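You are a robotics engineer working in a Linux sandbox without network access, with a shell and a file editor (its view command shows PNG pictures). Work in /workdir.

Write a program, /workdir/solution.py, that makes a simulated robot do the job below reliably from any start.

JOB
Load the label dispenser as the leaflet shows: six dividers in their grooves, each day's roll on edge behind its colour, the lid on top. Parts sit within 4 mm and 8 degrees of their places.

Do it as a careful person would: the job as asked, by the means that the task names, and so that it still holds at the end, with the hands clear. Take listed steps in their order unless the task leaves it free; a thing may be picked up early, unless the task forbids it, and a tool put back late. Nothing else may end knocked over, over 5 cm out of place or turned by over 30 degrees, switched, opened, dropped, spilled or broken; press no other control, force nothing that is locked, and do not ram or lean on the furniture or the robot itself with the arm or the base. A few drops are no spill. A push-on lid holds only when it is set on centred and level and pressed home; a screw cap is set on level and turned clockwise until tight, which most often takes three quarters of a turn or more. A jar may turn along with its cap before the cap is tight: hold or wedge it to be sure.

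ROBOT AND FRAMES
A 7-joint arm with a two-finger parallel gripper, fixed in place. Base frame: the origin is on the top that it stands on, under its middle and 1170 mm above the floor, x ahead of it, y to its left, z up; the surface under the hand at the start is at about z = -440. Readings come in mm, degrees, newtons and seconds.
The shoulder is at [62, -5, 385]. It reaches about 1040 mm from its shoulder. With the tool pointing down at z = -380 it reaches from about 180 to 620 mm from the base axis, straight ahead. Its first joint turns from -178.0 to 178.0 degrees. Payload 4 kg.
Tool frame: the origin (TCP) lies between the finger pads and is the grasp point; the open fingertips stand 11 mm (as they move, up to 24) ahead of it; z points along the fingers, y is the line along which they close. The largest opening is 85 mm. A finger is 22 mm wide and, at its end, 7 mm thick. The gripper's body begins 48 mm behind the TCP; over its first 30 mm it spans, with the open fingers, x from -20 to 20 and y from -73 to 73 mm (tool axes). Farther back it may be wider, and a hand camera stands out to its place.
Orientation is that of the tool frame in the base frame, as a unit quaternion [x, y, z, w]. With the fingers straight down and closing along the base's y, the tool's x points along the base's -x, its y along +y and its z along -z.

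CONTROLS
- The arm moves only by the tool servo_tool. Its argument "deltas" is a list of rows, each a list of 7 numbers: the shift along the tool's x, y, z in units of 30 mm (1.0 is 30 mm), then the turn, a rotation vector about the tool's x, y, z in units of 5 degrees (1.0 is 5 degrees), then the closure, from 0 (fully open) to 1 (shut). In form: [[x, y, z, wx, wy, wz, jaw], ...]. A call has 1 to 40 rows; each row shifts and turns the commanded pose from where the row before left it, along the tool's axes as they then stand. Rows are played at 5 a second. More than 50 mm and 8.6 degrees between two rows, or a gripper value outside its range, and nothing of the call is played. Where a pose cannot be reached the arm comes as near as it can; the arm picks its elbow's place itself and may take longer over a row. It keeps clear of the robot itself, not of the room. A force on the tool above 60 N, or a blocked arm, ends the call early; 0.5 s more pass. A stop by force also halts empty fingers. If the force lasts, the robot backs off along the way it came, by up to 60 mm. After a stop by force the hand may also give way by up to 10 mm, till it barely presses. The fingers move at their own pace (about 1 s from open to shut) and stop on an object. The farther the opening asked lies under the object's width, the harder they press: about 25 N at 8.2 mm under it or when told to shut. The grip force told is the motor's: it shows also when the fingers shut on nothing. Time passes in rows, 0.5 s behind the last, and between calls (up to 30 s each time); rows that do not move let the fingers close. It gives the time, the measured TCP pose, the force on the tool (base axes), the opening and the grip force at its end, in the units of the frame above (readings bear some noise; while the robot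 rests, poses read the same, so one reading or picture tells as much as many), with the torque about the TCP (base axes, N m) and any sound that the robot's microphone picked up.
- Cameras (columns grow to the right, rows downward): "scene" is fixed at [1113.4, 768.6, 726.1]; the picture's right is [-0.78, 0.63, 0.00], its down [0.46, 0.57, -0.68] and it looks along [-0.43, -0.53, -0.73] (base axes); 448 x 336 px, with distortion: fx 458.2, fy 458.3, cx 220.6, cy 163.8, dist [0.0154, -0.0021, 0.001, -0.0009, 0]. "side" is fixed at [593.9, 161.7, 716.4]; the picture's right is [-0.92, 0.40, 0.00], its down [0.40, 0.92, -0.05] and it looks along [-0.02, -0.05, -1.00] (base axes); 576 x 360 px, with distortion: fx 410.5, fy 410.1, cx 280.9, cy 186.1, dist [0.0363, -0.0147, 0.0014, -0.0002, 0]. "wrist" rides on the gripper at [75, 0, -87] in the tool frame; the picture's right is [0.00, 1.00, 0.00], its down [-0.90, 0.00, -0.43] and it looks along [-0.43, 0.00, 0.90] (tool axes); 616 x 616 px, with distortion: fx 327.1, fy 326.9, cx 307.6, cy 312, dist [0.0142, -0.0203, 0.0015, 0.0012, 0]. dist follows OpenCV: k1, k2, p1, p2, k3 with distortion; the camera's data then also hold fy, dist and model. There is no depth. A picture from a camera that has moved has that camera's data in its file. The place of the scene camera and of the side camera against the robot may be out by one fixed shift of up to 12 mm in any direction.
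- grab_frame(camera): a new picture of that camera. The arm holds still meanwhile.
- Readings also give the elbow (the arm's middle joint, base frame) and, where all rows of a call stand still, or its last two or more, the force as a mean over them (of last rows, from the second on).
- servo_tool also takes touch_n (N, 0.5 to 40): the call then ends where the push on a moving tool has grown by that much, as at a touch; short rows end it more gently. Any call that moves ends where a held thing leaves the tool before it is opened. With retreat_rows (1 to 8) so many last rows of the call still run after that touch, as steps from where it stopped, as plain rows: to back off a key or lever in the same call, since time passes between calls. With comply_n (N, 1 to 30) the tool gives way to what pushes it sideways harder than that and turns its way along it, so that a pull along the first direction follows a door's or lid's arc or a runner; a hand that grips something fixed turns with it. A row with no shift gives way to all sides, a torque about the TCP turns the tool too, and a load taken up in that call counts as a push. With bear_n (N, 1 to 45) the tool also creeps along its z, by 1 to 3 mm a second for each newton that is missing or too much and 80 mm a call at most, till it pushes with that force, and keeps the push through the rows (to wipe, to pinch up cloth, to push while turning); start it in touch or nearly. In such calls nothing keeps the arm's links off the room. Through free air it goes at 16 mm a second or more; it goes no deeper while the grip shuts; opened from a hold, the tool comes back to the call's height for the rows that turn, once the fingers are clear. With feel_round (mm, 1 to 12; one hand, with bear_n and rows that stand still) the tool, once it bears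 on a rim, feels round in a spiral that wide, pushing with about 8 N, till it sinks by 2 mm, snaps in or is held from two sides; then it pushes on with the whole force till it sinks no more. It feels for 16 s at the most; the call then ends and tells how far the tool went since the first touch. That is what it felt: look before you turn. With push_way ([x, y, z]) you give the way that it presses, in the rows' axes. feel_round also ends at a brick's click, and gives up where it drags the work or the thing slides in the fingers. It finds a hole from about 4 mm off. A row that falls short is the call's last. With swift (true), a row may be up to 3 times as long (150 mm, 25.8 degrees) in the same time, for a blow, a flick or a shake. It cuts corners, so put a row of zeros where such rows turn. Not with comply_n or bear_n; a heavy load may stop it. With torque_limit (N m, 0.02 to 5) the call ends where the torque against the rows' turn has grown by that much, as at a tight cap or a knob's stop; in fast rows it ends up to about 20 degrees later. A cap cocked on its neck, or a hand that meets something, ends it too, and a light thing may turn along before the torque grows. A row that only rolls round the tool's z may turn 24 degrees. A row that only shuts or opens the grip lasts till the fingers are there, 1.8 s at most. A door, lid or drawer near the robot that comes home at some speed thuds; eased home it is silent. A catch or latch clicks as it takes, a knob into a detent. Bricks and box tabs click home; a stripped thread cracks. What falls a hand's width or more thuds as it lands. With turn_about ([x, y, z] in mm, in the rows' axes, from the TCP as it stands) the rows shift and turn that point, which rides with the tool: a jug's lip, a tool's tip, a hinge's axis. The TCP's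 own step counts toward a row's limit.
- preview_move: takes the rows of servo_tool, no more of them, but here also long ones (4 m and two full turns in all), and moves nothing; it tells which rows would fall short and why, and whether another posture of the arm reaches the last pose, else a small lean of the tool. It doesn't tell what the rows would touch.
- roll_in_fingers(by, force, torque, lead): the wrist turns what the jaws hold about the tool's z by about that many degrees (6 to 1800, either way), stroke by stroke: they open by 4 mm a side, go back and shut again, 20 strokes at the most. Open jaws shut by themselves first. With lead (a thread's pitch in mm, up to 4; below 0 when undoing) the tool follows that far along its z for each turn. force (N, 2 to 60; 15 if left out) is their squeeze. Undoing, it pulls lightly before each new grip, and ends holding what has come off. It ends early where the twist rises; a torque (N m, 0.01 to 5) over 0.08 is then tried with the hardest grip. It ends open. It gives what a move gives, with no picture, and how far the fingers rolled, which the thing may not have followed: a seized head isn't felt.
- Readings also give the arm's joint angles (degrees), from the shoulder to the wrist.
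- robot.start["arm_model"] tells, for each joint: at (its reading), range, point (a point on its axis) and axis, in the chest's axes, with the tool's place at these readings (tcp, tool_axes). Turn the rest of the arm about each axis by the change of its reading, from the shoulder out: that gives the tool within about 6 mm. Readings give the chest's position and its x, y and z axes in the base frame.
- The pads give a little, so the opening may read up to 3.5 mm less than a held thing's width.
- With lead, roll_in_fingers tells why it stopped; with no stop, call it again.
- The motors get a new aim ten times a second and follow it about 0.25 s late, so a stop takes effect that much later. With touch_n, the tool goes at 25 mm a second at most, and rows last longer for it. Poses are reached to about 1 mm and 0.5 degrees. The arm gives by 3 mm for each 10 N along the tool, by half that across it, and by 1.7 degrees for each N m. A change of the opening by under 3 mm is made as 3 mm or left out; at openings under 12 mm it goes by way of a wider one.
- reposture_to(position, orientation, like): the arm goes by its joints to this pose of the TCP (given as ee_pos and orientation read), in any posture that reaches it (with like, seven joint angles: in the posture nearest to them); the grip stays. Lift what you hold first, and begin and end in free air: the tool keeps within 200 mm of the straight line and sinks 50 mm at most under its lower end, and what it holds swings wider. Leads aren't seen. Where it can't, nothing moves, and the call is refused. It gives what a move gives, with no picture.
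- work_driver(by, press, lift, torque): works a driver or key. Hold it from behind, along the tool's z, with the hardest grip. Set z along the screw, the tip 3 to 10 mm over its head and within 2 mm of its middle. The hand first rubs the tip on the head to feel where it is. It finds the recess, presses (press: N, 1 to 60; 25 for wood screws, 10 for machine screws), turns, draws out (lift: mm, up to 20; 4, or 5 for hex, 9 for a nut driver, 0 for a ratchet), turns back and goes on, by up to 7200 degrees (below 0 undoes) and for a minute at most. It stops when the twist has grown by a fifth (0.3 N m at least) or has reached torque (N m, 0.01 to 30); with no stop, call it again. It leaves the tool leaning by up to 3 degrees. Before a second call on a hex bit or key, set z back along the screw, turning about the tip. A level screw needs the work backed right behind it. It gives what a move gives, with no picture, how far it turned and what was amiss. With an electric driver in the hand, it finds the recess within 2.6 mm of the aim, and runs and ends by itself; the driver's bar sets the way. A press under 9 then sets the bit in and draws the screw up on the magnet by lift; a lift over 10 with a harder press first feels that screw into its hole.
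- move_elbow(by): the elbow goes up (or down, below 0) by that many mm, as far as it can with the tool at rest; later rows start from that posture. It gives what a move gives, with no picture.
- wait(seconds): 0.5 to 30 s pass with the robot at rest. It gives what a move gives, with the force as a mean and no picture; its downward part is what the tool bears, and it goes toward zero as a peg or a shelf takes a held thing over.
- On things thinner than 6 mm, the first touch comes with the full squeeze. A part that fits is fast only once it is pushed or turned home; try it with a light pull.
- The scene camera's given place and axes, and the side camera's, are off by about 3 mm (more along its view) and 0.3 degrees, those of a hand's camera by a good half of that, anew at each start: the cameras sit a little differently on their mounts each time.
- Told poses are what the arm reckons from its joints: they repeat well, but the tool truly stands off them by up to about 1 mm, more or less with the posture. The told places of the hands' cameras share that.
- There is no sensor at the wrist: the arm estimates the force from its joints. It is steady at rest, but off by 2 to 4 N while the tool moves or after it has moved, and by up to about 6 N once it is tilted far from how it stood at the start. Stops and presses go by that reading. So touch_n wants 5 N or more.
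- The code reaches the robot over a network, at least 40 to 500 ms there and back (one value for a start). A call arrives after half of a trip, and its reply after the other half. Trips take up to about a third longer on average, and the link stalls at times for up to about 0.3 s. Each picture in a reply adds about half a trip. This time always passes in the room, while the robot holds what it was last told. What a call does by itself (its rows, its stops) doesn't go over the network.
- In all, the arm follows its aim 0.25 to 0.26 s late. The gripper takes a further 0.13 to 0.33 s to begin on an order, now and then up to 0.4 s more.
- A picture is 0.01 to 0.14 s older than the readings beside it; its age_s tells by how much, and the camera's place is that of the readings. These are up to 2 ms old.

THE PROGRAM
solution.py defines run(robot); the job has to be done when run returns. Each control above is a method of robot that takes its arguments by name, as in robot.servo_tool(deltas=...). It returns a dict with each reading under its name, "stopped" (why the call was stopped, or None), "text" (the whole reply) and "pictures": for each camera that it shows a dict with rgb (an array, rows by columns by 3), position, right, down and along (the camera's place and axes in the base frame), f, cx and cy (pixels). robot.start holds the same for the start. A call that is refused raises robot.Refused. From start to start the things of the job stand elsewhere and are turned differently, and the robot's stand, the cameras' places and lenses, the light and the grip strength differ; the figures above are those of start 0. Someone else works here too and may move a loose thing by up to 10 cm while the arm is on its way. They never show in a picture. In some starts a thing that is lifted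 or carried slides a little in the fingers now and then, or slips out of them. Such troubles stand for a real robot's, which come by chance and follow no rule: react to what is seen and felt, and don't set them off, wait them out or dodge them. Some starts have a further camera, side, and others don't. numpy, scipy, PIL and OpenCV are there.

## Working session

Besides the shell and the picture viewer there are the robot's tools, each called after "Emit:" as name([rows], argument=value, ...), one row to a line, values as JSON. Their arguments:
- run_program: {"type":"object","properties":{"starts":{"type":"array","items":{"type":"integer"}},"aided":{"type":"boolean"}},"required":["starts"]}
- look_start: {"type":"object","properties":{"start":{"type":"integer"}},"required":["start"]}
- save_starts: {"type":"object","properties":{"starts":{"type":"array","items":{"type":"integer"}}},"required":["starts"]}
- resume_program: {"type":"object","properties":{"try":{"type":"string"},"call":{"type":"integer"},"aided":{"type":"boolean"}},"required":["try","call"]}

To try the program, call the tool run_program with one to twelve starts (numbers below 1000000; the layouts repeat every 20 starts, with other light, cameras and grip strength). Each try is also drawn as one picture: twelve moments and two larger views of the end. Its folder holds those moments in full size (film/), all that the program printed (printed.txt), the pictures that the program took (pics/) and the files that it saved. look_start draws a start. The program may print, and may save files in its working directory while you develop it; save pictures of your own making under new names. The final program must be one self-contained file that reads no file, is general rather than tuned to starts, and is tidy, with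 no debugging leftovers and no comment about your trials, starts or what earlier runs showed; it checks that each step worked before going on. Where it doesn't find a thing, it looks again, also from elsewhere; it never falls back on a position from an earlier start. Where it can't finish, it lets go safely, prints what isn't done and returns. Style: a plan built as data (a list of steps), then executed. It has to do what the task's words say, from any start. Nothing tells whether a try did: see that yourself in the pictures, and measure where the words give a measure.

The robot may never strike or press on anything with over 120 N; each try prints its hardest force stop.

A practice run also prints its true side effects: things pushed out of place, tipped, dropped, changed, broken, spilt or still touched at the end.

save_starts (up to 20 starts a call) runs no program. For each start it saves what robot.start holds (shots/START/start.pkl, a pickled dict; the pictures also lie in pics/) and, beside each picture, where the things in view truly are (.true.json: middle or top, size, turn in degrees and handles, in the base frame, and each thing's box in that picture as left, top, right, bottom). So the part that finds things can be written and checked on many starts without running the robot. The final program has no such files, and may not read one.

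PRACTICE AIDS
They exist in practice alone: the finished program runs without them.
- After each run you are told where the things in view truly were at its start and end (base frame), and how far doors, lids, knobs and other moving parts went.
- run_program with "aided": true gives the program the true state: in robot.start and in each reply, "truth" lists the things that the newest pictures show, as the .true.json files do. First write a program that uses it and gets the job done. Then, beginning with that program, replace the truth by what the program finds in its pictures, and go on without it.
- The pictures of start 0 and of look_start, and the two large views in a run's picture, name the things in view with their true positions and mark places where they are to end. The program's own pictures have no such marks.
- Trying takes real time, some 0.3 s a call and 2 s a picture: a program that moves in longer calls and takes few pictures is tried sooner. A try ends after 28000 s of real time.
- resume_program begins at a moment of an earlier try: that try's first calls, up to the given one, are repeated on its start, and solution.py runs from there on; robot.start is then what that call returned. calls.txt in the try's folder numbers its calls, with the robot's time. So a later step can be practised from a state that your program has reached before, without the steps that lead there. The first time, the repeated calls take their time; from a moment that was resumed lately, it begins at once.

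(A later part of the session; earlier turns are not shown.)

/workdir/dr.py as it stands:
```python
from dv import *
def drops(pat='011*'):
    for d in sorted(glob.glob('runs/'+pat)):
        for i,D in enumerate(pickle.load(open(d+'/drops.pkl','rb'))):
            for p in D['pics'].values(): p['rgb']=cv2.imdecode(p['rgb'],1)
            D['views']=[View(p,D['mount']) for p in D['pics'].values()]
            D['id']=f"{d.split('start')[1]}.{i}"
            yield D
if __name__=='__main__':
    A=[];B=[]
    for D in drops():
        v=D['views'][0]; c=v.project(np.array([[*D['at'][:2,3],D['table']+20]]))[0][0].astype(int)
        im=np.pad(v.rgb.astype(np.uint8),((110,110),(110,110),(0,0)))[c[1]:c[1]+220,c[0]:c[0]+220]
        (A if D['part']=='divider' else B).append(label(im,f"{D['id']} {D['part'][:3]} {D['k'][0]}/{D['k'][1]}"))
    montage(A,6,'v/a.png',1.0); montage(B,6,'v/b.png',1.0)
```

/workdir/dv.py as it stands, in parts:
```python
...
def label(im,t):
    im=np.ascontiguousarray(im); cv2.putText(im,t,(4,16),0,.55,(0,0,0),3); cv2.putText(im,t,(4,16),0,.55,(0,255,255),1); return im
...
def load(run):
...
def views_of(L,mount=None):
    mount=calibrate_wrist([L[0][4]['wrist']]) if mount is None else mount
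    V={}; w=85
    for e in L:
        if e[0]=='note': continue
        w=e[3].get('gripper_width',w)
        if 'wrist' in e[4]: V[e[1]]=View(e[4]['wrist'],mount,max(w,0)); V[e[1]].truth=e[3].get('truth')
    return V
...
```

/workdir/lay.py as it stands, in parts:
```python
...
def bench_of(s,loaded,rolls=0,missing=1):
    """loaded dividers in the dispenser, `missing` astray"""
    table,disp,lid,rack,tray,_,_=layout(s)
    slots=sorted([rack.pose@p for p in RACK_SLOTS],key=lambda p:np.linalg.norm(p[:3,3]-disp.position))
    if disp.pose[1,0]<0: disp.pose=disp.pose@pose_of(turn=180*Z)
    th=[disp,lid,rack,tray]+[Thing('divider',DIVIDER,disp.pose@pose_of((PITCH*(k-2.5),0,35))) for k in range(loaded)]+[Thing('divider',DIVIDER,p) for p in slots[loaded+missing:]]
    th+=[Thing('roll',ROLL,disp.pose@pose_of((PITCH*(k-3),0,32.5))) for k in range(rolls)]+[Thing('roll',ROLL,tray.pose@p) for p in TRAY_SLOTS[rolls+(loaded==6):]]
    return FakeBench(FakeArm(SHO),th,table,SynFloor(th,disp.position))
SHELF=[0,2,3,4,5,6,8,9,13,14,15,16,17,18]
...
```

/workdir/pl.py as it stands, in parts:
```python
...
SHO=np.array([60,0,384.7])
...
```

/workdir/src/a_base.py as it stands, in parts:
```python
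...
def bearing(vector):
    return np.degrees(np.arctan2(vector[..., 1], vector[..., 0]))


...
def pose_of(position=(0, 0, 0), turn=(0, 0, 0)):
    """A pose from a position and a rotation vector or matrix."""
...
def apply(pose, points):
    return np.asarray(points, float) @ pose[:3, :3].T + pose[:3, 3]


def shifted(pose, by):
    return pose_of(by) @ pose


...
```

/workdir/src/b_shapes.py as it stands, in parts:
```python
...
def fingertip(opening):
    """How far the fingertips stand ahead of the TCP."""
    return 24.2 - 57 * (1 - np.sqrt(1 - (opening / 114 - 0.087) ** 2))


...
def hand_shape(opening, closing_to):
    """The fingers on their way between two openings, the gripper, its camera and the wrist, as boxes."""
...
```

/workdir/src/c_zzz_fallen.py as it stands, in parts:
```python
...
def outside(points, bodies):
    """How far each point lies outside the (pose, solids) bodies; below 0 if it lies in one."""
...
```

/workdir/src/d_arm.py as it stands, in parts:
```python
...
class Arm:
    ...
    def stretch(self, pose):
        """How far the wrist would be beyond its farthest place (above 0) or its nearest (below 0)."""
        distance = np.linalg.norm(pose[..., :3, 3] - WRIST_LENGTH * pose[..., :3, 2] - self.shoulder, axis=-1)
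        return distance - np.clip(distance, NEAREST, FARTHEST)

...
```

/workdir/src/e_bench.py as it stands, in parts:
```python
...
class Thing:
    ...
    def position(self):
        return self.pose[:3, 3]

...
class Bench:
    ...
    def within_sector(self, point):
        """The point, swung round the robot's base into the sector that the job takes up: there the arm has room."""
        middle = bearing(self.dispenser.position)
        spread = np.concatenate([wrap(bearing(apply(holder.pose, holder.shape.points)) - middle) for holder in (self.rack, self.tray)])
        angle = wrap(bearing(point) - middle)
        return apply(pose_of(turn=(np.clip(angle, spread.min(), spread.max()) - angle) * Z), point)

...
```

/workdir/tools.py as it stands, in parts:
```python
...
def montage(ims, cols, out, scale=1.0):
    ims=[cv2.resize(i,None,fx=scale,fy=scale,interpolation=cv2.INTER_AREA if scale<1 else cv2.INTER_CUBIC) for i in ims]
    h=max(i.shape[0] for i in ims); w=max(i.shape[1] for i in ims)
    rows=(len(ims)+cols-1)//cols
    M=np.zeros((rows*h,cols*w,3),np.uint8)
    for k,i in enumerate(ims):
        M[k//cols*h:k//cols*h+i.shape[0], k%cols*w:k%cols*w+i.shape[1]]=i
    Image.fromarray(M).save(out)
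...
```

View /workdir/start0/pics/000_scene.png

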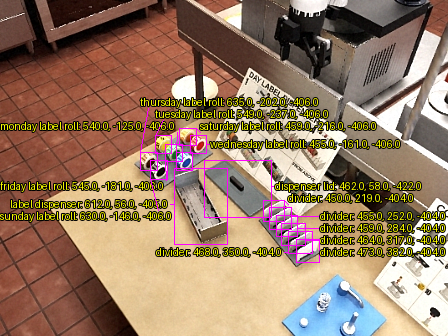

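```bash
cd /workdir && cat src/c_view.py src/c_z_held.py src/c_zz_find.py | head -400; cat rc.py show.py; ls runs
```

```text
# ---------------------------------------------------------------------------- pictures

WRIST_MOUNT = pose_of((75, 0, -86.8), np.array([[0, -0.90259, -0.43051], [1, 0, 0], [0, -0.43051, 0.90259]]))


def hidden(points, eye, bodies):
    """Which points lie behind one of the (pose, solids) bodies."""
    behind = np.zeros(len(points), bool)
    for pose, solids in bodies:
        back = inverse(pose)
        local, local_eye = apply(back, points), apply(back, eye)
        for normals, low, high in solids:
            start = local @ normals.T
            run = normals @ local_eye - start + 1e-9
            a, b = (low - start) / run, (high - start) / run
            enter, leave = np.minimum(a, b).max(1), np.maximum(a, b).min(1)
            behind |= (enter < leave) & (leave > 0) & (enter < 1)
    return behind


class View:
    """A picture with its camera. A wrist view also knows where the hand is in it."""

    def __init__(self, picture, mount=None, opening=85.0):
        axes = np.array([picture["right"], picture["down"], picture["along"]], float).T
        self.pose = pose_of(picture["position"], Rotation.from_matrix(axes).as_matrix())
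        self.rgb = np.asarray(picture["rgb"], np.float32)[..., :3].copy()
        self.focal = np.array([picture["f"], picture.get("fy", picture["f"])], float)
        self.centre = np.array([picture["cx"], picture["cy"]], float)
        self.lens = np.array(picture.get("dist", np.zeros(5)), float)
        self.tool, self.hand = None, []
        if mount is not None:
            self.tool = self.pose @ inverse(WRIST_MOUNT)
            self.pose = self.tool @ mount
            self.hand = [(self.tool, hand_solids(opening))]

    @property
    def eye(self):
        return self.pose[:3, 3]

    def moved_to(self, tool, opening):
        """The same wrist camera with the tool at another pose, to tell what it would see from there."""
        view = copy.copy(self)
        view.pose, view.tool, view.hand = tool @ inverse(self.tool) @ self.pose, tool, [(tool, hand_solids(opening))]
        return view

    def project(self, points):
        """The pixels of points, and whether each lies in the picture."""
        local = (points - self.eye) @ self.pose[:3, :3]
        depth = np.maximum(local[..., 2], 1.0)
        x, y = np.clip(local[..., 0] / depth, -1.4, 1.4), np.clip(local[..., 1] / depth, -1.4, 1.4)
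        k1, k2, p1, p2, k3 = self.lens
        r2 = x * x + y * y
        gain = 1 + r2 * (k1 + r2 * (k2 + r2 * k3))
        pixels = np.stack([x * gain + 2 * p1 * x * y + p2 * (r2 + 2 * x * x),
                           y * gain + 2 * p2 * x * y + p1 * (r2 + 2 * y * y)], -1) * self.focal + self.centre
        inside = (pixels > 3) & (pixels < np.array(self.rgb.shape[1::-1]) - 4)
        return pixels, inside.all(-1) & (local[..., 2] > 20)

    def sample(self, pixels, image=None):
        grid = pixels.reshape(len(pixels), -1, 2).astype(np.float32)
        image = self.rgb if image is None else image
        values = cv2.remap(image, grid, None, cv2.INTER_LINEAR, borderMode=cv2.BORDER_REPLICATE)
        return values.reshape(pixels.shape[:-1] + image.shape[2:])

    def sees(self, points, bodies=()):
        """Which points lie in the picture, behind neither the hand nor one of the bodies."""
        return self.project(points)[1] & ~hidden(points, self.eye, [*bodies, *self.hand])


# ---------------------------------------------------------------------------- fitting a model

STEP, FOUND = 0.5, 0.45


def contrast(one, other):
    return np.linalg.norm(one - other, axis=-1) / (40 + (one + other).mean(-1) / 2)


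def edge_worth(strength):
    return strength ** 2 / (strength ** 2 + 0.12 ** 2)


def on_outline(shape, pose, view):
    """Which of a shape's points make an edge in a view: on a rounded side, only those seen grazing."""
    return np.abs((shape.normals * unit(apply(inverse(pose), view.eye) - shape.points)).sum(1)) < 0.088


@dataclass
class Fit:
    pose: np.ndarray
    support: float = 0.0
    count: int = 0

    @property
    def merit(self):
        """The share of the model's visible points that lie on edges, less if these are few."""
        return self.support * self.count / (self.count + 15)

    @property
    def evidence(self):
        """How many more of its points lie on edges than would by chance."""
        return (self.support - 0.4) * self.count


class EdgeScan:
    """How strong the picture's edges are along the normal through each visible model point."""

    def __init__(self, shape, pose, views, others, reach):
        points, tangents = apply(pose, shape.points), shape.tangents @ pose[:3, :3].T
        self.offsets = np.arange(-reach, reach + STEP / 2, STEP)
        across = np.arange(-reach - STEP, reach + 1.5 * STEP, STEP)
        nudges = [apply(pose @ pose_of(0.1 * d[:3], 0.1 * d[3:]), shape.points) for d in np.eye(6)]
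        strengths, slopes, weights = [np.zeros((0, len(self.offsets)))], [np.zeros((0, 6))], [np.zeros(0)]
        for view in views:
            pixels = view.project(points)[0]
            along = view.project(points + tangents)[0] - pixels
            length = np.linalg.norm(along, axis=1) + 1e-9
            keep = view.sees(points, [(pose, shape.solids), *others])
            keep &= length * np.linalg.norm(points - view.eye, axis=1) > 0.12 * view.focal[0]
            keep &= on_outline(shape, pose, view)
            if not keep.any():
                continue
            pixels, along = pixels[keep], along[keep] / length[keep, None]
            normal = along[:, ::-1] * (1, -1)
            grid = pixels[:, None] + across[:, None] * normal[:, None]
            profile = sum(view.sample(grid + t * along[:, None]) for t in (-1.5, -0.5, 0.5, 1.5)) / 4
            strengths.append(contrast(profile[:, 2:], profile[:, :-2]))
            slopes.append(np.stack([((view.project(n[keep])[0] - pixels) * normal).sum(1) / 0.1 for n in nudges], 1))
            weights.append(shape.weights[keep])
        self.strength, self.slope, self.weight = map(np.concatenate, (strengths, slopes, weights))
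        self.count = len(self.weight)

    def peaks(self):
        """The places of the strength's local maxima, and how much each counts (0 to 1)."""
        left, middle, right = self.strength[:, :-2], self.strength[:, 1:-1], self.strength[:, 2:]
        is_peak = (middle >= left) & (middle > right)
        place = self.offsets[1:-1] + STEP * is_peak * (right - left) / (2 * (2 * middle - left - right) + 1e-9)
        return place, is_peak * edge_worth(middle)

    def search(self, spread):
        """The change of pose, within about twice the spread, that puts most points on edges."""
        random = np.random.default_rng(0)
        stride = max(1, self.count // 350)
        slope, weight = self.slope[::stride], self.weight[::stride]
        place, worth = (a[::stride] for a in self.peaks())
        rows = np.arange(len(slope))
        best = np.zeros((1, 6))
        for scale, width, keep in ((1.0, 2.5, 24), (0.35, 1.5, 10), (0.12, 0.9, 1)):
            near = np.exp(-0.5 * ((self.offsets[:, None] - self.offsets[1:-1]) / width) ** 2)
            score = np.pad((worth[:, None] * near).max(2), ((0, 0), (1, 1)))
            trials = np.vstack([best, best[random.integers(len(best), size=2500)]
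                                + scale * spread * random.standard_normal((2500, 6))])
            columns = np.rint((trials @ slope.T - self.offsets[0]) / STEP).astype(int) + 1
            total = score[rows, np.clip(columns, 0, score.shape[1] - 1)] @ weight / weight.sum()
            total -= 0.004 * ((trials / (spread + 1e-9)) ** 2).sum(1)
            best = trials[np.argsort(-total)[:keep]]
        return best[0]


def fit(shape, guess, views, spread, others=()):
    """Fits a shape to views. spread: how far off each of the guess's own six axes may be."""
    spread = np.asarray(spread, float)
    scan = EdgeScan(shape, guess, views, others, 2)
    if scan.count < 12:
        return Fit(guess)
    reach = np.clip(np.ceil(2.5 * np.percentile(np.linalg.norm(scan.slope * spread, axis=1), 80)), 4, 40)
    change = EdgeScan(shape, guess, views, others, reach).search(spread)
    stiffness = 1 / (spread + 1e-4) ** 2
    for width in (2.0, 1.3, 0.9, 0.7):
        scan = EdgeScan(shape, guess @ pose_of(change[:3], change[3:]), views, others, 5)
        if scan.count < 12:
            return Fit(guess)
        place, worth = scan.peaks()
        step = np.zeros(6)
        for _ in range(5):
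            miss = place - (scan.slope @ step)[:, None]
            vote = worth * np.exp(-0.5 * (miss / width) ** 2)
            share = vote / (vote.sum(1, keepdims=True) + 0.15) * scan.weight[:, None] * 0.3
            normal = scan.slope.T @ (scan.slope * share.sum(1, keepdims=True)) + np.diag(stiffness)
            step += np.linalg.solve(normal, scan.slope.T @ (share * miss).sum(1) - stiffness * (change + step))
        change = change + step
    on_edge = (worth * (np.abs(miss) < 1.1)).max(1)
    return Fit(guess @ pose_of(change[:3], change[3:]), on_edge @ scan.weight / scan.weight.sum(), scan.count)


def calibrate_wrist(pictures):
    """Where the wrist camera truly sits on the tool, from the outline of the open hand."""
    outline = [((11, 43, 8.05), (11, 48.4, 8.05), 2), ((-11, 42.7, 6), (-11, 42.7, -24), 1),
               ((6, 42.5, 11), (-5.4, 42.5, 11), 1), ((11, 48.7, 7), (11, 48.7, 1), 1),
               ((15, 32, -45.15), (15, 17.5, -62.4), 0.3), ((15, 7.4, -50.75), (15, 13.8, -50.75), 1),
               ((15, 0.4, -52.5), (15, 6.7, -50.85), 1), ((15, 14.15, -51), (15, 14.15, -52.8), 1)]
    to_camera = inverse(WRIST_MOUNT)
    shape = make_shape([(apply(to_camera, np.multiply(a, (1, side, 1))), apply(to_camera, np.multiply(b, (1, side, 1))), w)
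                        for a, b, w in outline for side in (-1, 1)], [], 1.0)
    views = [View({**picture, "position": np.zeros(3), "right": X, "down": Y, "along": Z}) for picture in pictures]
    found = fit(shape, np.eye(4), views, (1.3, 1.3, 1.3, 0.12, 0.12, 0.12))
    return WRIST_MOUNT @ inverse(found.pose) if found.support > 0.4 else WRIST_MOUNT


def divider_in_hand(view, held):
    """The pose in the tool of a held divider, from the two ends of its edge, which is all that shows."""
    eye = apply(inverse(view.tool), view.eye) * (1, 0, 1)
    angles = np.arange(-14, 64, 0.1)
    arc = eye + 135 * np.stack([-np.sin(np.radians(angles)), 0 * angles, np.cos(np.radians(angles))], 1)
    left, middle, right = (
        view.sample(view.project(apply(view.tool, arc[:, None] + np.outer(ys, Y)))[0]).mean(1)
        for ys in ((-3.0, -2.5), (-0.6, 0, 0.6), (2.5, 3.0)))

    def along(line):
        return contrast(np.roll(line, 3, 0), np.roll(line, -3, 0))

    def mean_before(values):
        return np.mean([np.roll(values, k) for k in range(3, 18)], 0)

    across = edge_worth(np.maximum(along(middle) - np.minimum(along(left), along(right)), 0))
    across *= along(middle) / (maximum_filter(along(middle), 9) + 1e-6)
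    sides = edge_worth(np.minimum(contrast(middle, left), contrast(middle, right)))
    ending = mean_before(sides) - np.roll(mean_before(sides), -20)
    near = across * (0.7 - 0.3 * ending)
    far = across * (0.8 + 0.2 * ending) * np.clip(mean_before(middle.mean(1)) / 90 - 0.3, 0, 1)

    aside, drop, turn = (a.ravel() for a in np.meshgrid(
        np.arange(-3, 3.1, 0.5), np.arange(-3, 26, 0.25), np.arange(-7, 7.1, 0.25)))
    score = -0.5 * (aside / 0.9) ** 2 - 0.5 * (turn / (0.5 + 0.2 * np.clip(drop, 0, 8))) ** 2
    score -= np.minimum(0.5 * (drop / 1.2) ** 2, np.where(drop > 0, 1.2 + 0.03 * drop, 9))
    to_camera, pivot = np.sign(held[0, 1]), apply(inverse(held), 10 * Z)
    for sign, evidence in ((1, near), (-1, far)):
        corner, radius = divider_corner(sign * to_camera, -sign)
        moved = Rotation.from_rotvec(np.outer(turn, X), degrees=True).apply(corner - pivot) + pivot
        ray = apply(held, moved + np.outer(aside, Y) - np.outer(drop, Z)) - eye
        tangent = np.arctan2(-ray[:, 0], ray[:, 2]) - sign * np.arcsin(radius / np.linalg.norm(ray, axis=1))
        score += 5 * np.interp(np.degrees(tangent), angles, evidence)
    best = np.argmax(score)
    return held @ turned(pose_of(aside[best] * Y - drop[best] * Z), turn[best] * X, pivot + aside[best] * Y - drop[best] * Z)
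# ---------------------------------------------------------------------------- finding things

def ground_grid(centre, half, cell):
    steps = np.arange(-half, half + cell / 2, cell)
    x, y = np.meshgrid(centre[0] + steps, centre[1] + steps)
    return np.stack([x, y, np.full_like(x, centre[2])], -1)


def rectify(view, grid):
    """The picture laid on a grid of points, and which of these it shows."""
    image = view.sample(view.project(grid)[0], cv2.GaussianBlur(view.rgb, (0, 0), 0.8))
    return image, view.sees(grid.reshape(-1, 3)).reshape(grid.shape[:2])


def sight_point(view, height):
    """Where a camera's axis meets a level plane."""
    axis = view.pose[:3, 2]
    return view.eye + axis * (height - view.eye[2]) / axis[2]


def table_height(scene, views, heights):
    """The height at which the colours of the scene picture agree best with those of other views."""
    def pattern(view, grid):
        image, seen = rectify(view, grid)
        tint = image / (image.sum(2, keepdims=True) + 60)
        tint = np.dstack([tint[..., 0] - tint[..., 2], tint[..., 0] - tint[..., 1]]) * seen[..., None]
        around = cv2.GaussianBlur(tint, (0, 0), 6) / (cv2.GaussianBlur(seen * 1.0, (0, 0), 6) + 1e-6)[..., None]
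        return np.tanh((tint - around) / 0.06) * seen[..., None]

    def agreement(height):
        grid = ground_grid(sight_point(scene, height), 420, 10)
        reference = pattern(scene, grid)
        others = [pattern(view, grid) for view in views]
        return sum((reference * other).sum() / np.sqrt((other ** 2).sum() * (reference ** 2).sum() + 1e3) for other in others)

    return float(max(heights, key=agreement))


def directed_edges(image, gain):
    """Twelve maps of how much each pixel looks like an edge, one for each direction."""
    dx, dy = (cv2.Scharr(image, -1, *d) / 16 / (40 + image.mean(2, keepdims=True)) for d in ((1, 0), (0, 1)))
    xx, yy, xy = (dx * dx).sum(2), (dy * dy).sum(2), (dx * dy).sum(2)
    normal, worth = np.arctan2(2 * xy, xx - yy), edge_worth(gain * np.sqrt(xx + yy))
    return np.array([worth * np.exp(4 * (-np.cos(normal - a) - 1))
                     for a in np.linspace(0, 2 * np.pi, 12, endpoint=False, dtype=np.float32)])


def direction_index(along):
    """Which of these maps holds the edges that run along a vector."""
    return np.rint(np.arctan2(along[..., 1], along[..., 0]) * 12 / np.pi).astype(int) % 12


class EdgeMaps:
    """A view's edges laid on level planes over the table, sorted by their direction."""
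    CELL, LAYER = 3.0, 7.0

    def __init__(self, view, centre, half):
        self.view, self.centre, self.half, self.layers = view, np.array(centre, float), half, {}
        self.colour = cv2.GaussianBlur(view.rgb, (0, 0), 0.7)

    def layer(self, index):
        if index not in self.layers:
            grid = ground_grid(self.centre + index * self.LAYER * Z, self.half, self.CELL)
            coarse = grid[::3, ::3]
            seen = self.view.sees(coarse.reshape(-1, 3)).reshape(coarse.shape[:2]).astype(np.uint8)
            seen = cv2.resize(cv2.erode(seen, None), grid.shape[:2], interpolation=cv2.INTER_NEAREST)
            image = self.view.sample(self.view.project(grid)[0], self.colour)
            maps = np.array([cv2.dilate(m, np.ones((2, 2))) for m in directed_edges(image, 0.6)])
            maps = np.array([cv2.GaussianBlur(m, (0, 0), 0.8) for m in maps - 0.8 * maps.mean(0)])
            self.layers[index] = np.pad(maps * seen, ((0, 0), (50, 50), (50, 50)))
        return self.layers[index]

    def match(self, shape, rest, yaws):
        """For each cell, how well the shape in its resting pose matches there, and at what yaw."""
        points, tangents = apply(rest, shape.points), shape.tangents @ rest[:3, :3].T
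        on_top = ~hidden(points, 500 * Z, [(rest, shape.solids)]) & (np.abs(tangents[:, 2]) < 0.5)
        on_top &= np.abs(shape.normals @ rest[2, :3]) < 0.1
        chosen = np.flatnonzero(on_top)[::max(1, on_top.sum() // 130)]
        size = len(self.layer(0)[0]) - 100
        best, best_yaw = np.full((size, size), -1.0), np.zeros((size, size))
        for yaw in yaws:
            total = np.zeros((size, size), np.float32)
            turn = pose_of(turn=yaw * Z)
            for point, direction in zip(apply(turn, points[chosen]), direction_index(apply(turn, tangents[chosen]))):
                column, row = np.rint(point[:2] / self.CELL).astype(int) + 50
                total += self.layer(round(point[2] / self.LAYER))[direction, row:row + size, column:column + size]
            best_yaw[total > best * len(chosen)] = yaw
            best = np.maximum(best, total / len(chosen))
        return best, best_yaw

    def candidates(self, shape, rest, yaws, count):
        """The poses at which the shape matches best."""
        score, yaw = self.match(shape, rest, yaws)
        grid = ground_grid(self.centre, self.half, self.CELL)
        cells = np.argwhere(score == maximum_filter(score, 9))
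        cells = sorted(map(tuple, cells), key=lambda cell: -score[cell])[:count]
        return [pose_of(grid[cell], yaw[cell] * Z) @ rest for cell in cells]


# ---------------------------------------------------------------------------- colours

def ink(view, points, bodies):
    """The colour of a printed surface, apart from its lettering; None if too little of it shows."""
    points = points[view.sees(points, bodies)]
    if len(points) < 20:
        return None
    colours = view.sample(view.project(points)[0])
    purity = colours.max(1) - 2 * colours.min(1)
    return np.median(colours[purity >= np.percentile(purity, 65)], 0)


def roll_colour(view, pose, bodies):
    normals = np.array([upright(a) for a in range(0, 360, 4)])
    normals = normals[normals @ unit(apply(inverse(pose), view.eye)) > 0.45]
    band = (ROLL_RADIUS * normals[:, None] + np.outer(np.arange(-8, 9, 2), X)).reshape(-1, 3)
    return ink(view, apply(pose, band), bodies)


def strip_patch(bay):
    """Points on one day's field of the colour strip."""
    return np.array([(PITCH * (bay - 3) + x, -41.8, z) for x in range(-12, 13, 2) for z in range(6, 18, 2)])


def tones(colours):
    """A set of colours, freed of the brightness and the cast that they share."""
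    logs = np.log(np.array(colours, float) + 0.35 * np.mean(colours))
    return logs - logs.mean(0)


def unlikeness(one, other):
    """How far two colours differ, more by their hue than by their brightness."""
    difference = np.log(one + 25) - np.log(other + 25)
    return difference.std() + 0.2 * abs(difference.mean())


def likeness_to_week(colours):
    """How well seven colours follow those of the days, from -1 to 1."""
    seen, week = tones(colours), tones(list(DAY_COLOURS.values()))
    return (seen * week).sum() / (np.linalg.norm(week) * max(np.linalg.norm(seen), 1.0))


def days_of(colours):
    """The day that each of seven colours stands for."""
    misfit = ((tones(colours)[:, None] - tones(list(DAY_COLOURS.values()))) ** 2).sum(2)
    return linear_sum_assignment(misfit)[1]
from lg import *
def tl(T): return f"{T[:3,3].round().astype(int).tolist()} lean{lean_angle(T):.0f}>{bearing(T[:3,2]):.0f} hd{heading_of(T):.0f}"
def pp(T): return f"{T[:3,3].round().astype(int).tolist()} n{T[:3,0].round(2).tolist()} up{T[2,2]:.2f}"
d=glob.glob('runs/'+sys.argv[1].replace('/','_start'))[0]; lo,hi=(int(sys.argv[2]),int(sys.argv[3])) if len(sys.argv)>2 else (0,9999)
truth=[]; on=False; best=0
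for e in raw(d):
    if e[0]!='note':
        if e[0]=='grab_frame' and e[3].get('truth'): truth=(e[3]['truth']+truth)[:80]
        if lo<=e[1]<=hi and e[0]=='servo_tool':
            s=e[3].get('stopped') or ''; r=[l[40:130] for l in e[3]['text'].split('\n') if 'out of reach' in l]
            if (s and 'as much' not in s and 'test' not in s) or r:
                T=pose_of(e[3]['ee_pos'],Rotation.from_quat(e[3]['orientation']).as_matrix())
                print(e[1],'>>',s[8:75],r or '',len(e[2]['deltas']),tl(T),np.round([v for k,v in e[3].items() if 'joint' in k and 'angle' in k][0]).astype(int).tolist())
        continue
    n=e[2]
    if n[0]=='DROP' or n[0]=='TROUBLE': on=True
    if n[0]=='sighting': best=max(best,n[2])
    if not lo<=e[1]<=hi or not on: best=0 if n[0]=='located' else best; continue
    if n[0]=='located':
        t=min(truth,key=lambda t:np.linalg.norm(t['centre']-n[2][:3,3]),default=None)
        print(e[1],'located',n[1],pp(n[2]),f'credit {best:.2f}',t and f"err {(n[2][:3,3]-t['centre']).round().astype(int).tolist()}"); best=0
    elif n[0]=='transfer': last=n; 
    elif n[0]=='down':
        if 'last' in dir() and last: print(e[1],f'  transfer c{last[2]:.0f} n{last[3]} w{last[4]:.0f}',tl(last[5]),'->',pp(last[6]),tl(last[7])); last=None
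        print(e[1],'  down',fmt(n[1]))
    elif n[0]=='TROUBLE':
        if 'last' in dir() and last: print(e[1],f'  (transfer c{last[2]:.0f} n{last[3]} w{last[4]:.0f}',tl(last[5]),'->',pp(last[6]),tl(last[7])); last=None
        if 'arm stopped' not in n[1]: print(e[1],'TROUBLE',n[1])
    elif n[0] in('DROP','gripped','set down','forget'): print(e[1],' ',*[fmt(a) for a in n])
    elif n[0]=='loose': print(e[1],'  loose',f'{n[1][2]:.2f}',fmt(n[2]))
    elif n[0]=='check':
        if np.linalg.norm(n[3][:3,3])<3.5 and n[2][2]>.4: print(e[1],'OK'); on=False
from dv import *
import sys
d=glob.glob('runs/'+sys.argv[1].replace('/','_start'))[0]
L=load(d); V=views_of(L)
lo,hi=int(sys.argv[2]),int(sys.argv[3]); cols=int(sys.argv[4]) if len(sys.argv)>4 else 4; sc=float(sys.argv[5]) if len(sys.argv)>5 else .5
ims=[]
for n,v in V.items():
    if lo<=n<=hi:
        nxt=[e[2] for e in L if e[0]=='note' and e[2][0]=='located' and n<=e[1]<=n+6]
        items=[]
        if nxt:
            nm=nxt[0][1]; items=[(DIVIDER if nm=='divider' else LID if nm=='lid' else ROLL,nxt[0][2])]
        ims.append(label(draw(v,items,1),str(n)))
montage(ims,cols,'v/a.png',sc)
002_start7
003_start7
004_start4
005_start0
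006_start0
006_start12
006_start5
006_start7
007_start1
007_start8
008_start14
008_start19
008_start22
008_start31
009_start19
010_start23
010_start25
010_start26
010_start30
010_start32
010_start36
010_start38
010_start41
011_start0
011_start11
011_start12
011_start3
011_start7
011_start9
012_start0
012_start23
012_start31
012_start32
013_start3
013_start31
013_start5
013_start7
```

```bash
cd /workdir && python - <<'P'
import json,glob
for s in (0,3,5,7):
    T={}
    for f in glob.glob(f'shots/{s}/pics/*.true.json'):
        j=json.load(open(f))
        for t in j['things']: T[(t['name'],tuple(t['centre']))]=t
    print(s,[k for k in j if k!='things'])
    for t in T.values():
        if 'roll' in t['name'] or t['name']=='divider': continue
        print('  ',{k:v for k,v in t.items() if k not in('box',)})
P
cat dv.py q4.py lg.py | head -90
```

```text
0 ['time_s']
   {'name': 'label dispenser', 'centre': [612.0, 56.0, -405.0], 'size': [229.0, 84.0, 70.0], 'yaw': 75.0, 'tilt': 0, 'foot_top_z': [-440.0, -370.0]}
   {'name': 'dispenser lid', 'centre': [462.0, 58.0, -422.0], 'size': [237.0, 92.0, 36.0], 'yaw': 89.0, 'tilt': 0, 'foot_top_z': [-440.0, -404.0]}
3 ['time_s']
   {'name': 'label dispenser', 'centre': [599.0, 49.0, -405.0], 'size': [229.0, 84.0, 70.0], 'yaw': 109.0, 'tilt': 0, 'foot_top_z': [-440.0, -370.0]}
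   {'name': 'dispenser lid', 'centre': [461.0, 60.0, -422.0], 'size': [237.0, 92.0, 36.0], 'yaw': 90.0, 'tilt': 0, 'foot_top_z': [-440.0, -404.0]}
5 ['time_s']
   {'name': 'label dispenser', 'centre': [597.0, 56.0, -405.0], 'size': [229.0, 84.0, 70.0], 'yaw': 94.0, 'tilt': 0, 'foot_top_z': [-440.0, -370.0]}
   {'name': 'dispenser lid', 'centre': [477.0, 52.0, -422.0], 'size': [237.0, 92.0, 36.0], 'yaw': 91.0, 'tilt': 0, 'foot_top_z': [-440.0, -404.0]}
7 ['time_s']
   {'name': 'label dispenser', 'centre': [260.0, -195.0, 35.0], 'size': [229.0, 84.0, 70.0], 'yaw': -87.0, 'tilt': 0, 'foot_top_z': [0.0, 70.0]}
   {'name': 'dispenser lid', 'centre': [389.0, -210.0, 18.0], 'size': [237.0, 92.0, 36.0], 'yaw': -90.0, 'tilt': 0, 'foot_top_z': [0.0, 36.0]}
   {'name': 'leaflet', 'centre': [562.0, -225.0, 133.0], 'size': [420.0, 193.0, 265.0], 'yaw': -92.0, 'tilt': 0, 'foot_top_z': [0.0, 265.0]}
import glob,pickle,json,numpy as np,cv2
from PIL import Image
from tools import montage,start,truth,crop
for f in sorted(glob.glob('src/[a-y]_*.py')): exec(compile(open(f).read(),f,'exec'))
def draw(view,items,k=2,others=(),gamma=1):
    im=cv2.resize((255*(view.rgb/255)**gamma).astype(np.uint8),None,fx=k,fy=k,interpolation=cv2.INTER_CUBIC)
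    for it in items:
        sh,pose=it[:2]; col=it[2] if len(it)>2 else (255,0,255)
        P=apply(pose,sh.points); ok=view.sees(P,[(pose,sh.solids),*others])&(np.abs((sh.normals*unit(apply(inverse(pose),view.eye)-sh.points)).sum(1))<0.088)
        for u in view.project(P)[0][ok]: cv2.circle(im,tuple(np.round((u+.5)*k-.5).astype(int)),1,col,-1)
    return im
def label(im,t):
    im=np.ascontiguousarray(im); cv2.putText(im,t,(4,16),0,.55,(0,0,0),3); cv2.putText(im,t,(4,16),0,.55,(0,255,255),1); return im
def p6(T): return np.r_[T[:3,3],turn_of(T)].round(2)
np.set_printoptions(suppress=True,linewidth=200)
def load(run):
    d=run if '/' in str(run) else sorted(glob.glob(f'runs/{int(run):03d}_*'))[0]
    L=pickle.load(open(d+'/log.pkl','rb')); out=[]
    for e in L:
        if e[0]!='note':
            for p in e[4].values():
                if p['rgb'].ndim<3 or p['rgb'].shape[-1]==1: p['rgb']=cv2.imdecode(p['rgb'],1)
        out.append(e)
    return out
def views_of(L,mount=None):
    mount=calibrate_wrist([L[0][4]['wrist']]) if mount is None else mount
    V={}; w=85
    for e in L:
        if e[0]=='note': continue
        w=e[3].get('gripper_width',w)
        if 'wrist' in e[4]: V[e[1]]=View(e[4]['wrist'],mount,max(w,0)); V[e[1]].truth=e[3].get('truth')
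    return V
def notes(L,n): return [e[2] for e in L if e[0]=='note' and e[1]==n]
_N=[]
def note(*a): _N.append(a)
from dr import *
import sys,time
SH={'dispenser':DISPENSER,'rack':RACK,'tray':TRAY,'lid':LID,'divider':DIVIDER}
def things_of(D): return [Thing(n,SH.get(n,ROLL),p) for n,p in D['known']]
def truths(D):
    T={}
    for tr in D['truth']:
        for t in tr: T[(t['name'],tuple(t['centre']))]=t
    key='divider' if D['part']=='divider' else 'dispenser lid' if D['part']=='lid' else D['part'].split()[0].lower()+' label roll'
    return [t for t in T.values() if t['name']==key and not any(n==D['part'] and np.linalg.norm(p[:3,3]-t['centre'])<3 for n,p in D['known'])]
if __name__=='__main__':
  for D in drops():
    if D['part']=='lid' or (len(sys.argv)>1 and D['id'] not in sys.argv[1:]): continue
    th=things_of(D); T=truths(D); t0=time.time()
    c=np.array([*D['at'][:2,3],D['table']])
    vol=EdgeVolume(D['views'],th,c,130,3); t1=time.time()
    div=D['part']=='divider'
    turns=[t@pose_of(turn=s*Z)@FLAT for t in tilts(9) for s in (range(0,180,9) if div else [0])]
    C=vol.candidates(DIVIDER_SKETCH if div else ROLL_SKETCH,turns,12); t2=time.time()
    err=lambda p:min([np.linalg.norm(p[:3,3]-t['centre']) for t in T],default=999)
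    print(D['id'],D['part'][:3],len(T),'off',[int(np.linalg.norm((t['centre']-c)[:2])) for t in T],f'{t1-t0:.0f}s {t2-t1:.0f}s',' '.join(f'{s:.2f}/{err(p):.0f}' for s,p in C[:8]),flush=True)
from dv import *
import sys
def fmt(a):
    if isinstance(a,tuple) and a and isinstance(a[0],str) and a[0]=='fit': return f"<{a[2]:.2f} n{a[3]} {np.r_[a[1][:3,3],bearing(a[1][:3,0])].round(1).tolist()}>"
    if isinstance(a,np.ndarray) and a.shape==(4,4): return str(p6(a).round(1).tolist())
    if isinstance(a,np.ndarray): return str(a.round(0).astype(int).tolist())
    if isinstance(a,(list,tuple)): return '['+' '.join(fmt(x) for x in a)+']'
    if isinstance(a,(float,np.floating)): return f'{a:.2f}'
    return str(a)
def raw(d): return pickle.load(open(d+'/log.pkl','rb'))
def show(d,lo=0,hi=9999,keys=None):
    for e in raw(d):
        if not lo<=e[1]<=hi: continue
        if e[0]=='note':
            if keys is None or e[2][0] in keys: print(e[1],*[fmt(a) for a in e[2]])
        elif e[0]=='preview_move':
            if 'short' in e[3]['text']: print(e[1],'PREVIEW',e[3]['text'][:200])
        elif e[0]!='start' and e[0]!='grab_frame' and ((e[3].get('stopped') and 'as much as' not in e[3]['stopped']) or 'sound' in e[3]['text'] or 'out of reach' in e[3]['text']):
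            print(e[1],'>>',e[3].get('stopped'),[l[:160] for l in e[3]['text'].split('\n') if 'reach' in l or 'sound' in l])
if __name__=='__main__':
    d=glob.glob('runs/'+sys.argv[1].replace('/','_start'))[0]
    show(d,int(sys.argv[2]),int(sys.argv[3]),sys.argv[4].split(',') if len(sys.argv)>4 else None)
```

```bash
cd /workdir && ls runs/013_start3 runs/013_start3/film | head -40; for r in 013/3 013/5; do echo == $r; python rc.py $r | head -40; done
```

```text
runs/013_start3:
calls.txt
film
film.png
log.pkl
pics
printed.txt
solution.py

runs/013_start3/film:
00_0s.png
01_37s.png
02_78s.png
03_116s.png
04_190s.png
05_280s.png
06_434s.png
07_606s.png
08_793s.png
09_952s.png
10_1114s.png
11_1284s.png
== 013/3
63   DROP divider 3 15
80 located divider [516, 250, -421] n[-0.02, -0.01, -1.0] up-0.00 credit 1.10 err [-1, -1, -1]
84   transfer c135 n41 w75 [516, 250, -413] lean0>91 hd-65 -> [268, 408, -439] n[0.0, -0.0, -1.0] up0.00 [268, 408, -431] lean0>-30 hd-30
84   down 0.69
85   gripped 74.80
87 >> in row 14: the arm was blocked (forearm on something outside); the   20 [328, 369, -336] lean1>140 hd-39 [64, 105, 16, 68, -70, 18, -38]
90   set down [-0.7, -1.1, -0.6, 0.2, 0.1, 0.2]
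109 located divider [516, 251, -421] n[-0.02, -0.01, -1.0] up-0.00 credit 1.12 err [-1, -1, -1]
113   transfer c134 n41 w75 [516, 251, -413] lean0>142 hd-66 -> [268, 407, -439] n[0.0, -0.0, -1.0] up0.00 [268, 407, -431] lean0>-30 hd-30
113   down 0.44
114   gripped 74.80
116 >> in row 14: the arm was blocked (forearm on something outside); the   20 [320, 371, -336] lean1>161 hd-39 [64, 104, 14, 68, -65, 16, -42]
119   set down [0.3, -1.6, -0.6, 0.2, -0.0, 0.1]
138 located divider [516, 250, -421] n[-0.02, -0.0, -1.0] up-0.01 credit 1.09 err [-1, -1, -1]
142   transfer c134 n46 w75 [516, 250, -413] lean0>119 hd-66 -> [268, 408, -439] n[0.0, -0.0, -1.0] up0.00 [268, 408, -431] lean0>-30 hd-30
142   down 0.34
143   gripped 74.80
145 >> in row 14: the held thing left the tool; the commanded pose is now   20 [309, 380, -337] lean0>162 hd-36 [64, 104, 12, 68, -58, 14, -46]
147 >> in row 8: the arm was blocked; the commanded pose is now the measur  26 [314, 367, -107] lean1>-154 hd-38 [64, 73, 13, 99, -54, 15, -44]
148 >> in row 4: the arm was blocked; the commanded pose is now the measur  21 [317, 360, -82] lean1>-154 hd-39 [64, 70, 14, 102, -54, 17, -45]
149 >> in row 4: the arm was blocked (forearm on something outside); the c  21 [329, 353, -49] lean1>-120 hd-40 [65, 65, 18, 104, -52, 20, -47]
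156   down 1.58
157   gripped 2.70
169 OK
179   DROP divider 5 15
196 located divider [473, 255, -426] n[0.24, 0.12, -0.96] up0.10 credit 1.21 err [0, -1, -1]
200   transfer c174 n78 w75 [464, 258, -412] lean17>81 hd-40 -> [358, -253, -439] n[0.0, 0.0, -1.0] up0.00 [355, -259, -424] lean15>-120 hd60
200   down 0.47
201   gripped 74.80
204   loose 0.77 [0.6, 0.0, -1.8, -0.2, -0.9, 0.6]
206   set down [-0.2, -0.1, -1.1, 0.0, 0.1, 0.1]
224 located divider [359, -252, -441] n[0.0, 0.0, 1.0] up-0.00 credit 1.10 err [-1, 0, -3]
229   transfer c227 n11 w75 [355, -258, -426] lean15>-120 hd60 -> [389, 436, -440] n[0.0, 0.0, 1.0] up0.00 [396, 436, -425] lean15>0 hd180
229   down 0.63
232   gripped 74.80
235   loose 0.74 [-2.7, -0.1, -1.1, -0.0, -0.3, -0.0]
237   set down [-4.6, 3.0, -7.4, -0.2, 1.8, -0.0]
250 >> in row 12: the arm was blocked (forearm on something outside); the   13 [300, 438, 1] lean0>-59 hd62 [64, 60, 5, 94, -8, 26, 7]
261 >> in row 12: the arm was blocked (forearm on something outside); the   13 [292, 439, 1] lean0>-149 hd62 [62, 60, 1, 95, -1, 25, 2]
272 >> in row 13: the arm was blocked (forearm on something outside); the   13 [276, 446, 2] lean0>-31 hd64 [64, 60, -1, 96, 2, 25, -2]
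== 013/5
23   DROP divider 9 16
40 located divider [609, 32, -422] n[0.25, 0.03, -0.97] up0.20 credit 0.88 err [0, 0, -1]
44   transfer c155 n38 w60 [612, 45, -404] lean15>6 hd-120 -> [417, 386, -440] n[-0.0, 0.0, -1.0] up0.00 [414, 372, -423] lean0>165 hd75
44   down 1.00
45   gripped 59.90
48   loose 0.75 [3.4, 0.7, 1.6, -0.6, -0.2, 4.4]
50   set down [0.6, 0.5, -1.0, -0.2, -0.1, -0.2]
68 located divider [420, 387, -440] n[0.0, 0.0, 1.0] up0.00 credit 1.25 err [0, 0, -2]
72   transfer c179 n12 w75 [412, 389, -425] lean15>-16 hd164 -> [237, 386, -440] n[-0.0, 0.0, 1.0] up0.00 [245, 384, -425] lean15>165 hd-15
72   down 0.87
75   gripped 74.80
78   loose 0.84 [-2.3, -0.1, -1.5, -0.6, -0.3, 0.2]
80   set down [-0.6, 0.2, -1.0, -0.1, 0.3, 0.1]
91 >> in row 22: the force on the tool passed its limit at 60 N (the read  22 [246, 370, -27] lean3>149 hd65 [55, 61, -9, 111, 30, 10, -23]
100 >> in row 22: the force on the tool passed its limit at 60 N (the read  22 [246, 369, -20] lean2>144 hd65 [56, 60, -8, 111, 27, 10, -21]
111 >> in row 8: the force on the tool passed its limit at 81 N (the readi  13 [245, 363, 28] lean1>-87 hd63 [57, 53, -9, 112, 26, 18, -24]
120 >> in row 24: the force on the tool passed its limit at 60 N (the read  26 [245, 369, -56] lean4>148 hd65 [55, 65, -7, 109, 26, 6, -19]
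129 >> in row 22: the force on the tool passed its limit at 60 N (the read  22 [246, 368, -21] lean2>146 hd65 [57, 60, -6, 111, 23, 10, -18]
138 >> in row 22: the force on the tool passed its limit at 60 N (the read  22 [247, 370, -22] lean2>131 hd65 [57, 60, -6, 112, 21, 8, -16]
145   down 0.58
146   gripped 2.80
158 OK
168   DROP divider 2 15
185 located divider [538, 305, -404] n[0.27, 0.96, -0.1] up0.99 credit 0.99 err [0, -1, 0]
189   down 0.40
190   gripped 2.80
202 OK
212   DROP divider 8 15
229 located divider [602, 181, -411] n[-0.05, 0.96, 0.29] up0.96 credit 1.11 err [0, 0, 0]
233   down 6.73
234 TROUBLE the fingers met something above the divider
251 located divider [602, 181, -411] n[-0.04, 0.95, 0.32] up0.95 credit 1.07 err [0, -1, 0]
255   down 9.54
256 TROUBLE the fingers met something above the divider
273 located divider [602, 181, -411] n[-0.04, 0.95, 0.31] up0.95 credit 1.11 err [0, -1, 0]
277   down 2.38
278   gripped 13.20
280 TROUBLE the fingers missed the divider
321 located divider [603, 183, -409] n[-0.06, 0.97, 0.22] up0.98 credit 1.09 err [0, 0, 1]
325   down 0.98
```

```bash
cd /workdir && python - <<'P'
from dv import *
L=load('runs/013_start3'); V=views_of(L)
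ks=[k for k in V if 63<k<80]; print(ks)
ims=[label(V[k].rgb.astype(np.uint8),str(k)) for k in ks[:4]]
montage(ims,2,'v/a.png',1)
P
```

```text
[66, 68, 70, 72, 74, 76, 78]
```

View /workdir/v/a.png

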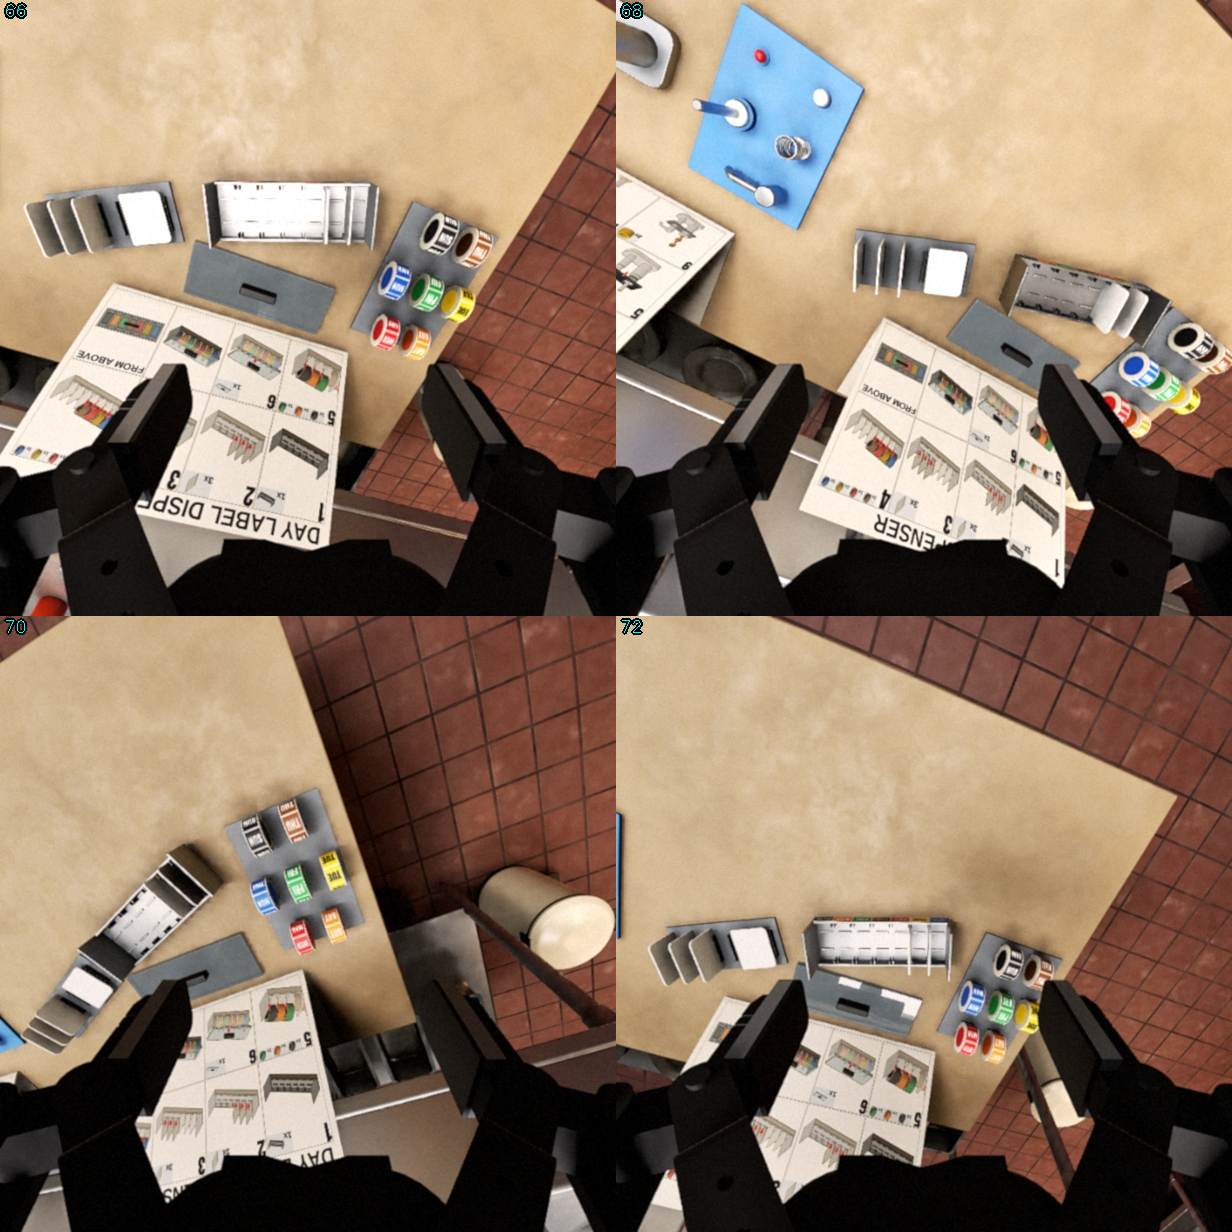

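```bash
cd /workdir && cat > bf.py <<'P'
from lay import *
from scipy.ndimage import maximum_filter
def tops_of(b,cell=3.):
    o=np.array([150.,-400]); n=(int(750/cell),int(1000/cell))
    g=np.stack(np.meshgrid(o[0]+cell*np.arange(n[0]),o[1]+cell*np.arange(n[1]),indexing='ij'),-1)
    tops=np.full(n,b.table)
    for t in b.known:
        P=apply(t.pose,t.shape.points); c=np.rint((P[:,:2]-o)/cell).astype(int); np.maximum.at(tops,(c[:,0],c[:,1]),P[:,2])
        m=np.linalg.norm(g-t.position[:2],axis=-1)<150
        for h in (5,13,22,35,50,60):
            ins=outside(np.c_[g[m],np.full(m.sum(),b.table+h)],[(t.pose,t.shape.solids)])<0
            v=tops[m]; v[ins]=np.maximum(v[ins],b.table+h); tops[m]=v
    tops=maximum_filter(tops,3)
    x,y=g[...,0],g[...,1]
    tops=np.maximum(tops,np.where((y>-160)&(y<285)&(x<395),b.table+np.minimum(1.45*(395-x),270),-999))
    tops=np.where((y<-300)|(y>480),b.table+80,tops)
    def head(P):
        c=np.clip(np.rint((P[...,:2]-o)/cell).astype(int),0,np.array(n)-1); T=tops[c[...,0],c[...,1]]
        return np.where(T>b.table+.1,P[...,2]-T,99).min(-1)
    return head,tops,o,cell
def edge(a,width=75,past=1.4,place=0):
    """tool pose in a frame with the part flat at origin, tool leaning towards +x, camera up"""
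    ahead=np.array([np.sin(np.radians(a)),0,-np.cos(np.radians(a))]); x=np.array([np.cos(np.radians(a)),0,np.sin(np.radians(a))])
    R=np.column_stack([x,np.cross(ahead,x),ahead]); tips=np.array([place,0,-past])+11*x*np.sign(a)
    return pose_of(tips-fingertip(width)*ahead,R)
if __name__=='__main__':
  ims=[]
  for s in SHELF:
   for loaded in map(int,sys.argv[1].split(',')):
    b=bench_of(s,loaded); head,tops,o,cell=tops_of(b); arm=b.arm
    H=hand_shape(85,75).points[::3]
    spots=np.array([(x,y,b.table) for x in range(300,720,10) for y in range(-300,480,10) if np.hypot(x-60,y)<660 and np.allclose(b.within_sector(np.array([x,y,0.])),(x,y,0))])
    spots=spots[head(spots[:,None]+Z)>50]
    pl=np.array([pose_of(p,(bearing(p-SHO)+d)*Z) for p in spots for d in range(-45,46,9)])
    foot=lambda hx,hy:np.array([(i*hx,j*hy,1) for i in(-1,-.5,0,.5,1) for j in(-1,-.5,0,.5,1)])
    ap=lambda T,P:P@T[:,:3,:3].transpose(0,2,1)+T[:,None,:3,3]
    fl=head(ap(pl,foot(34,42)))>50; up=head(ap(pl,foot(12,42)))>50
    def ok(T,m):
        r=m&(np.abs(arm.stretch(T))<1); r[r]=head(ap(T[r],H))>3; return r
    res=[]; im=cv2.cvtColor(np.clip(255-(tops-b.table)*2.2,40,255).astype(np.uint8),cv2.COLOR_GRAY2RGB)
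    for a in (35,40,45,50,55,60):
        g=edge(a); A=ok(pl@shifted(g,1.5*Z),fl)
        # place: tool leans outward by 90-a, camera down; part upright, tips 45 high
        t=edge(-(90-a)); t=pose_of(turn=180*Z)@t; t=shifted(t,(np.array([0,0,45])-apply(t,fingertip(75)*Z)))
        B=ok(pl@t,up); res.append(f'{a}:{A.sum()}/{B.sum()}')
        if a==45:
            for m,c in((B,(0,0,255)),(A,(255,0,0))):
                for p in pl[m][:,:2,3]: u=((p-o)/cell).astype(int); im[u[0]+(c[0]>0),u[1]]=c
    print(s,loaded,' '.join(res),flush=True); ims.append(label(im[40:200,20:310].copy(),f'{s} {loaded}'))
  montage(ims,4,'v/a.png',1.3)
P
OMP_NUM_THREADS=1 python bf.py 0
```

```text
0 0 35:213/132 40:152/335 45:70/764 50:9/1270 55:0/1836 60:0/2509
2 0 35:7/66 40:5/187 45:3/454 50:0/713 55:0/929 60:0/1076
3 0 35:84/150 40:70/405 45:32/730 50:0/1157 55:0/1559 60:0/2207
4 0 35:11/63 40:7/156 45:3/340 50:0/528 55:0/753 60:0/920
5 0 35:36/109 40:37/380 45:25/707 50:0/988 55:0/1191 60:0/1476
6 0 35:6/79 40:5/267 45:2/491 50:0/771 55:0/973 60:0/1162
8 0 35:16/66 40:5/146 45:3/424 50:0/658 55:0/782 60:0/923
9 0 35:75/128 40:75/389 45:48/650 50:1/1029 55:0/1345 60:0/1691
13 0 35:8/70 40:1/166 45:1/323 50:0/589 55:0/696 60:0/824
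14 0 35:97/160 40:88/509 45:50/870 50:9/1199 55:0/1452 60:0/1803
15 0 35:183/208 40:141/566 45:69/977 50:11/1433 55:0/1788 60:0/2322
16 0 35:16/81 40:20/294 45:10/617 50:0/1015 55:0/1340 60:0/1614
17 0 35:350/352 40:302/821 45:183/1315 50:63/1865 55:0/2257 60:0/2835
18 0 35:23/54 40:12/186 45:7/507 50:0/845 55:0/1292 60:0/1652
```

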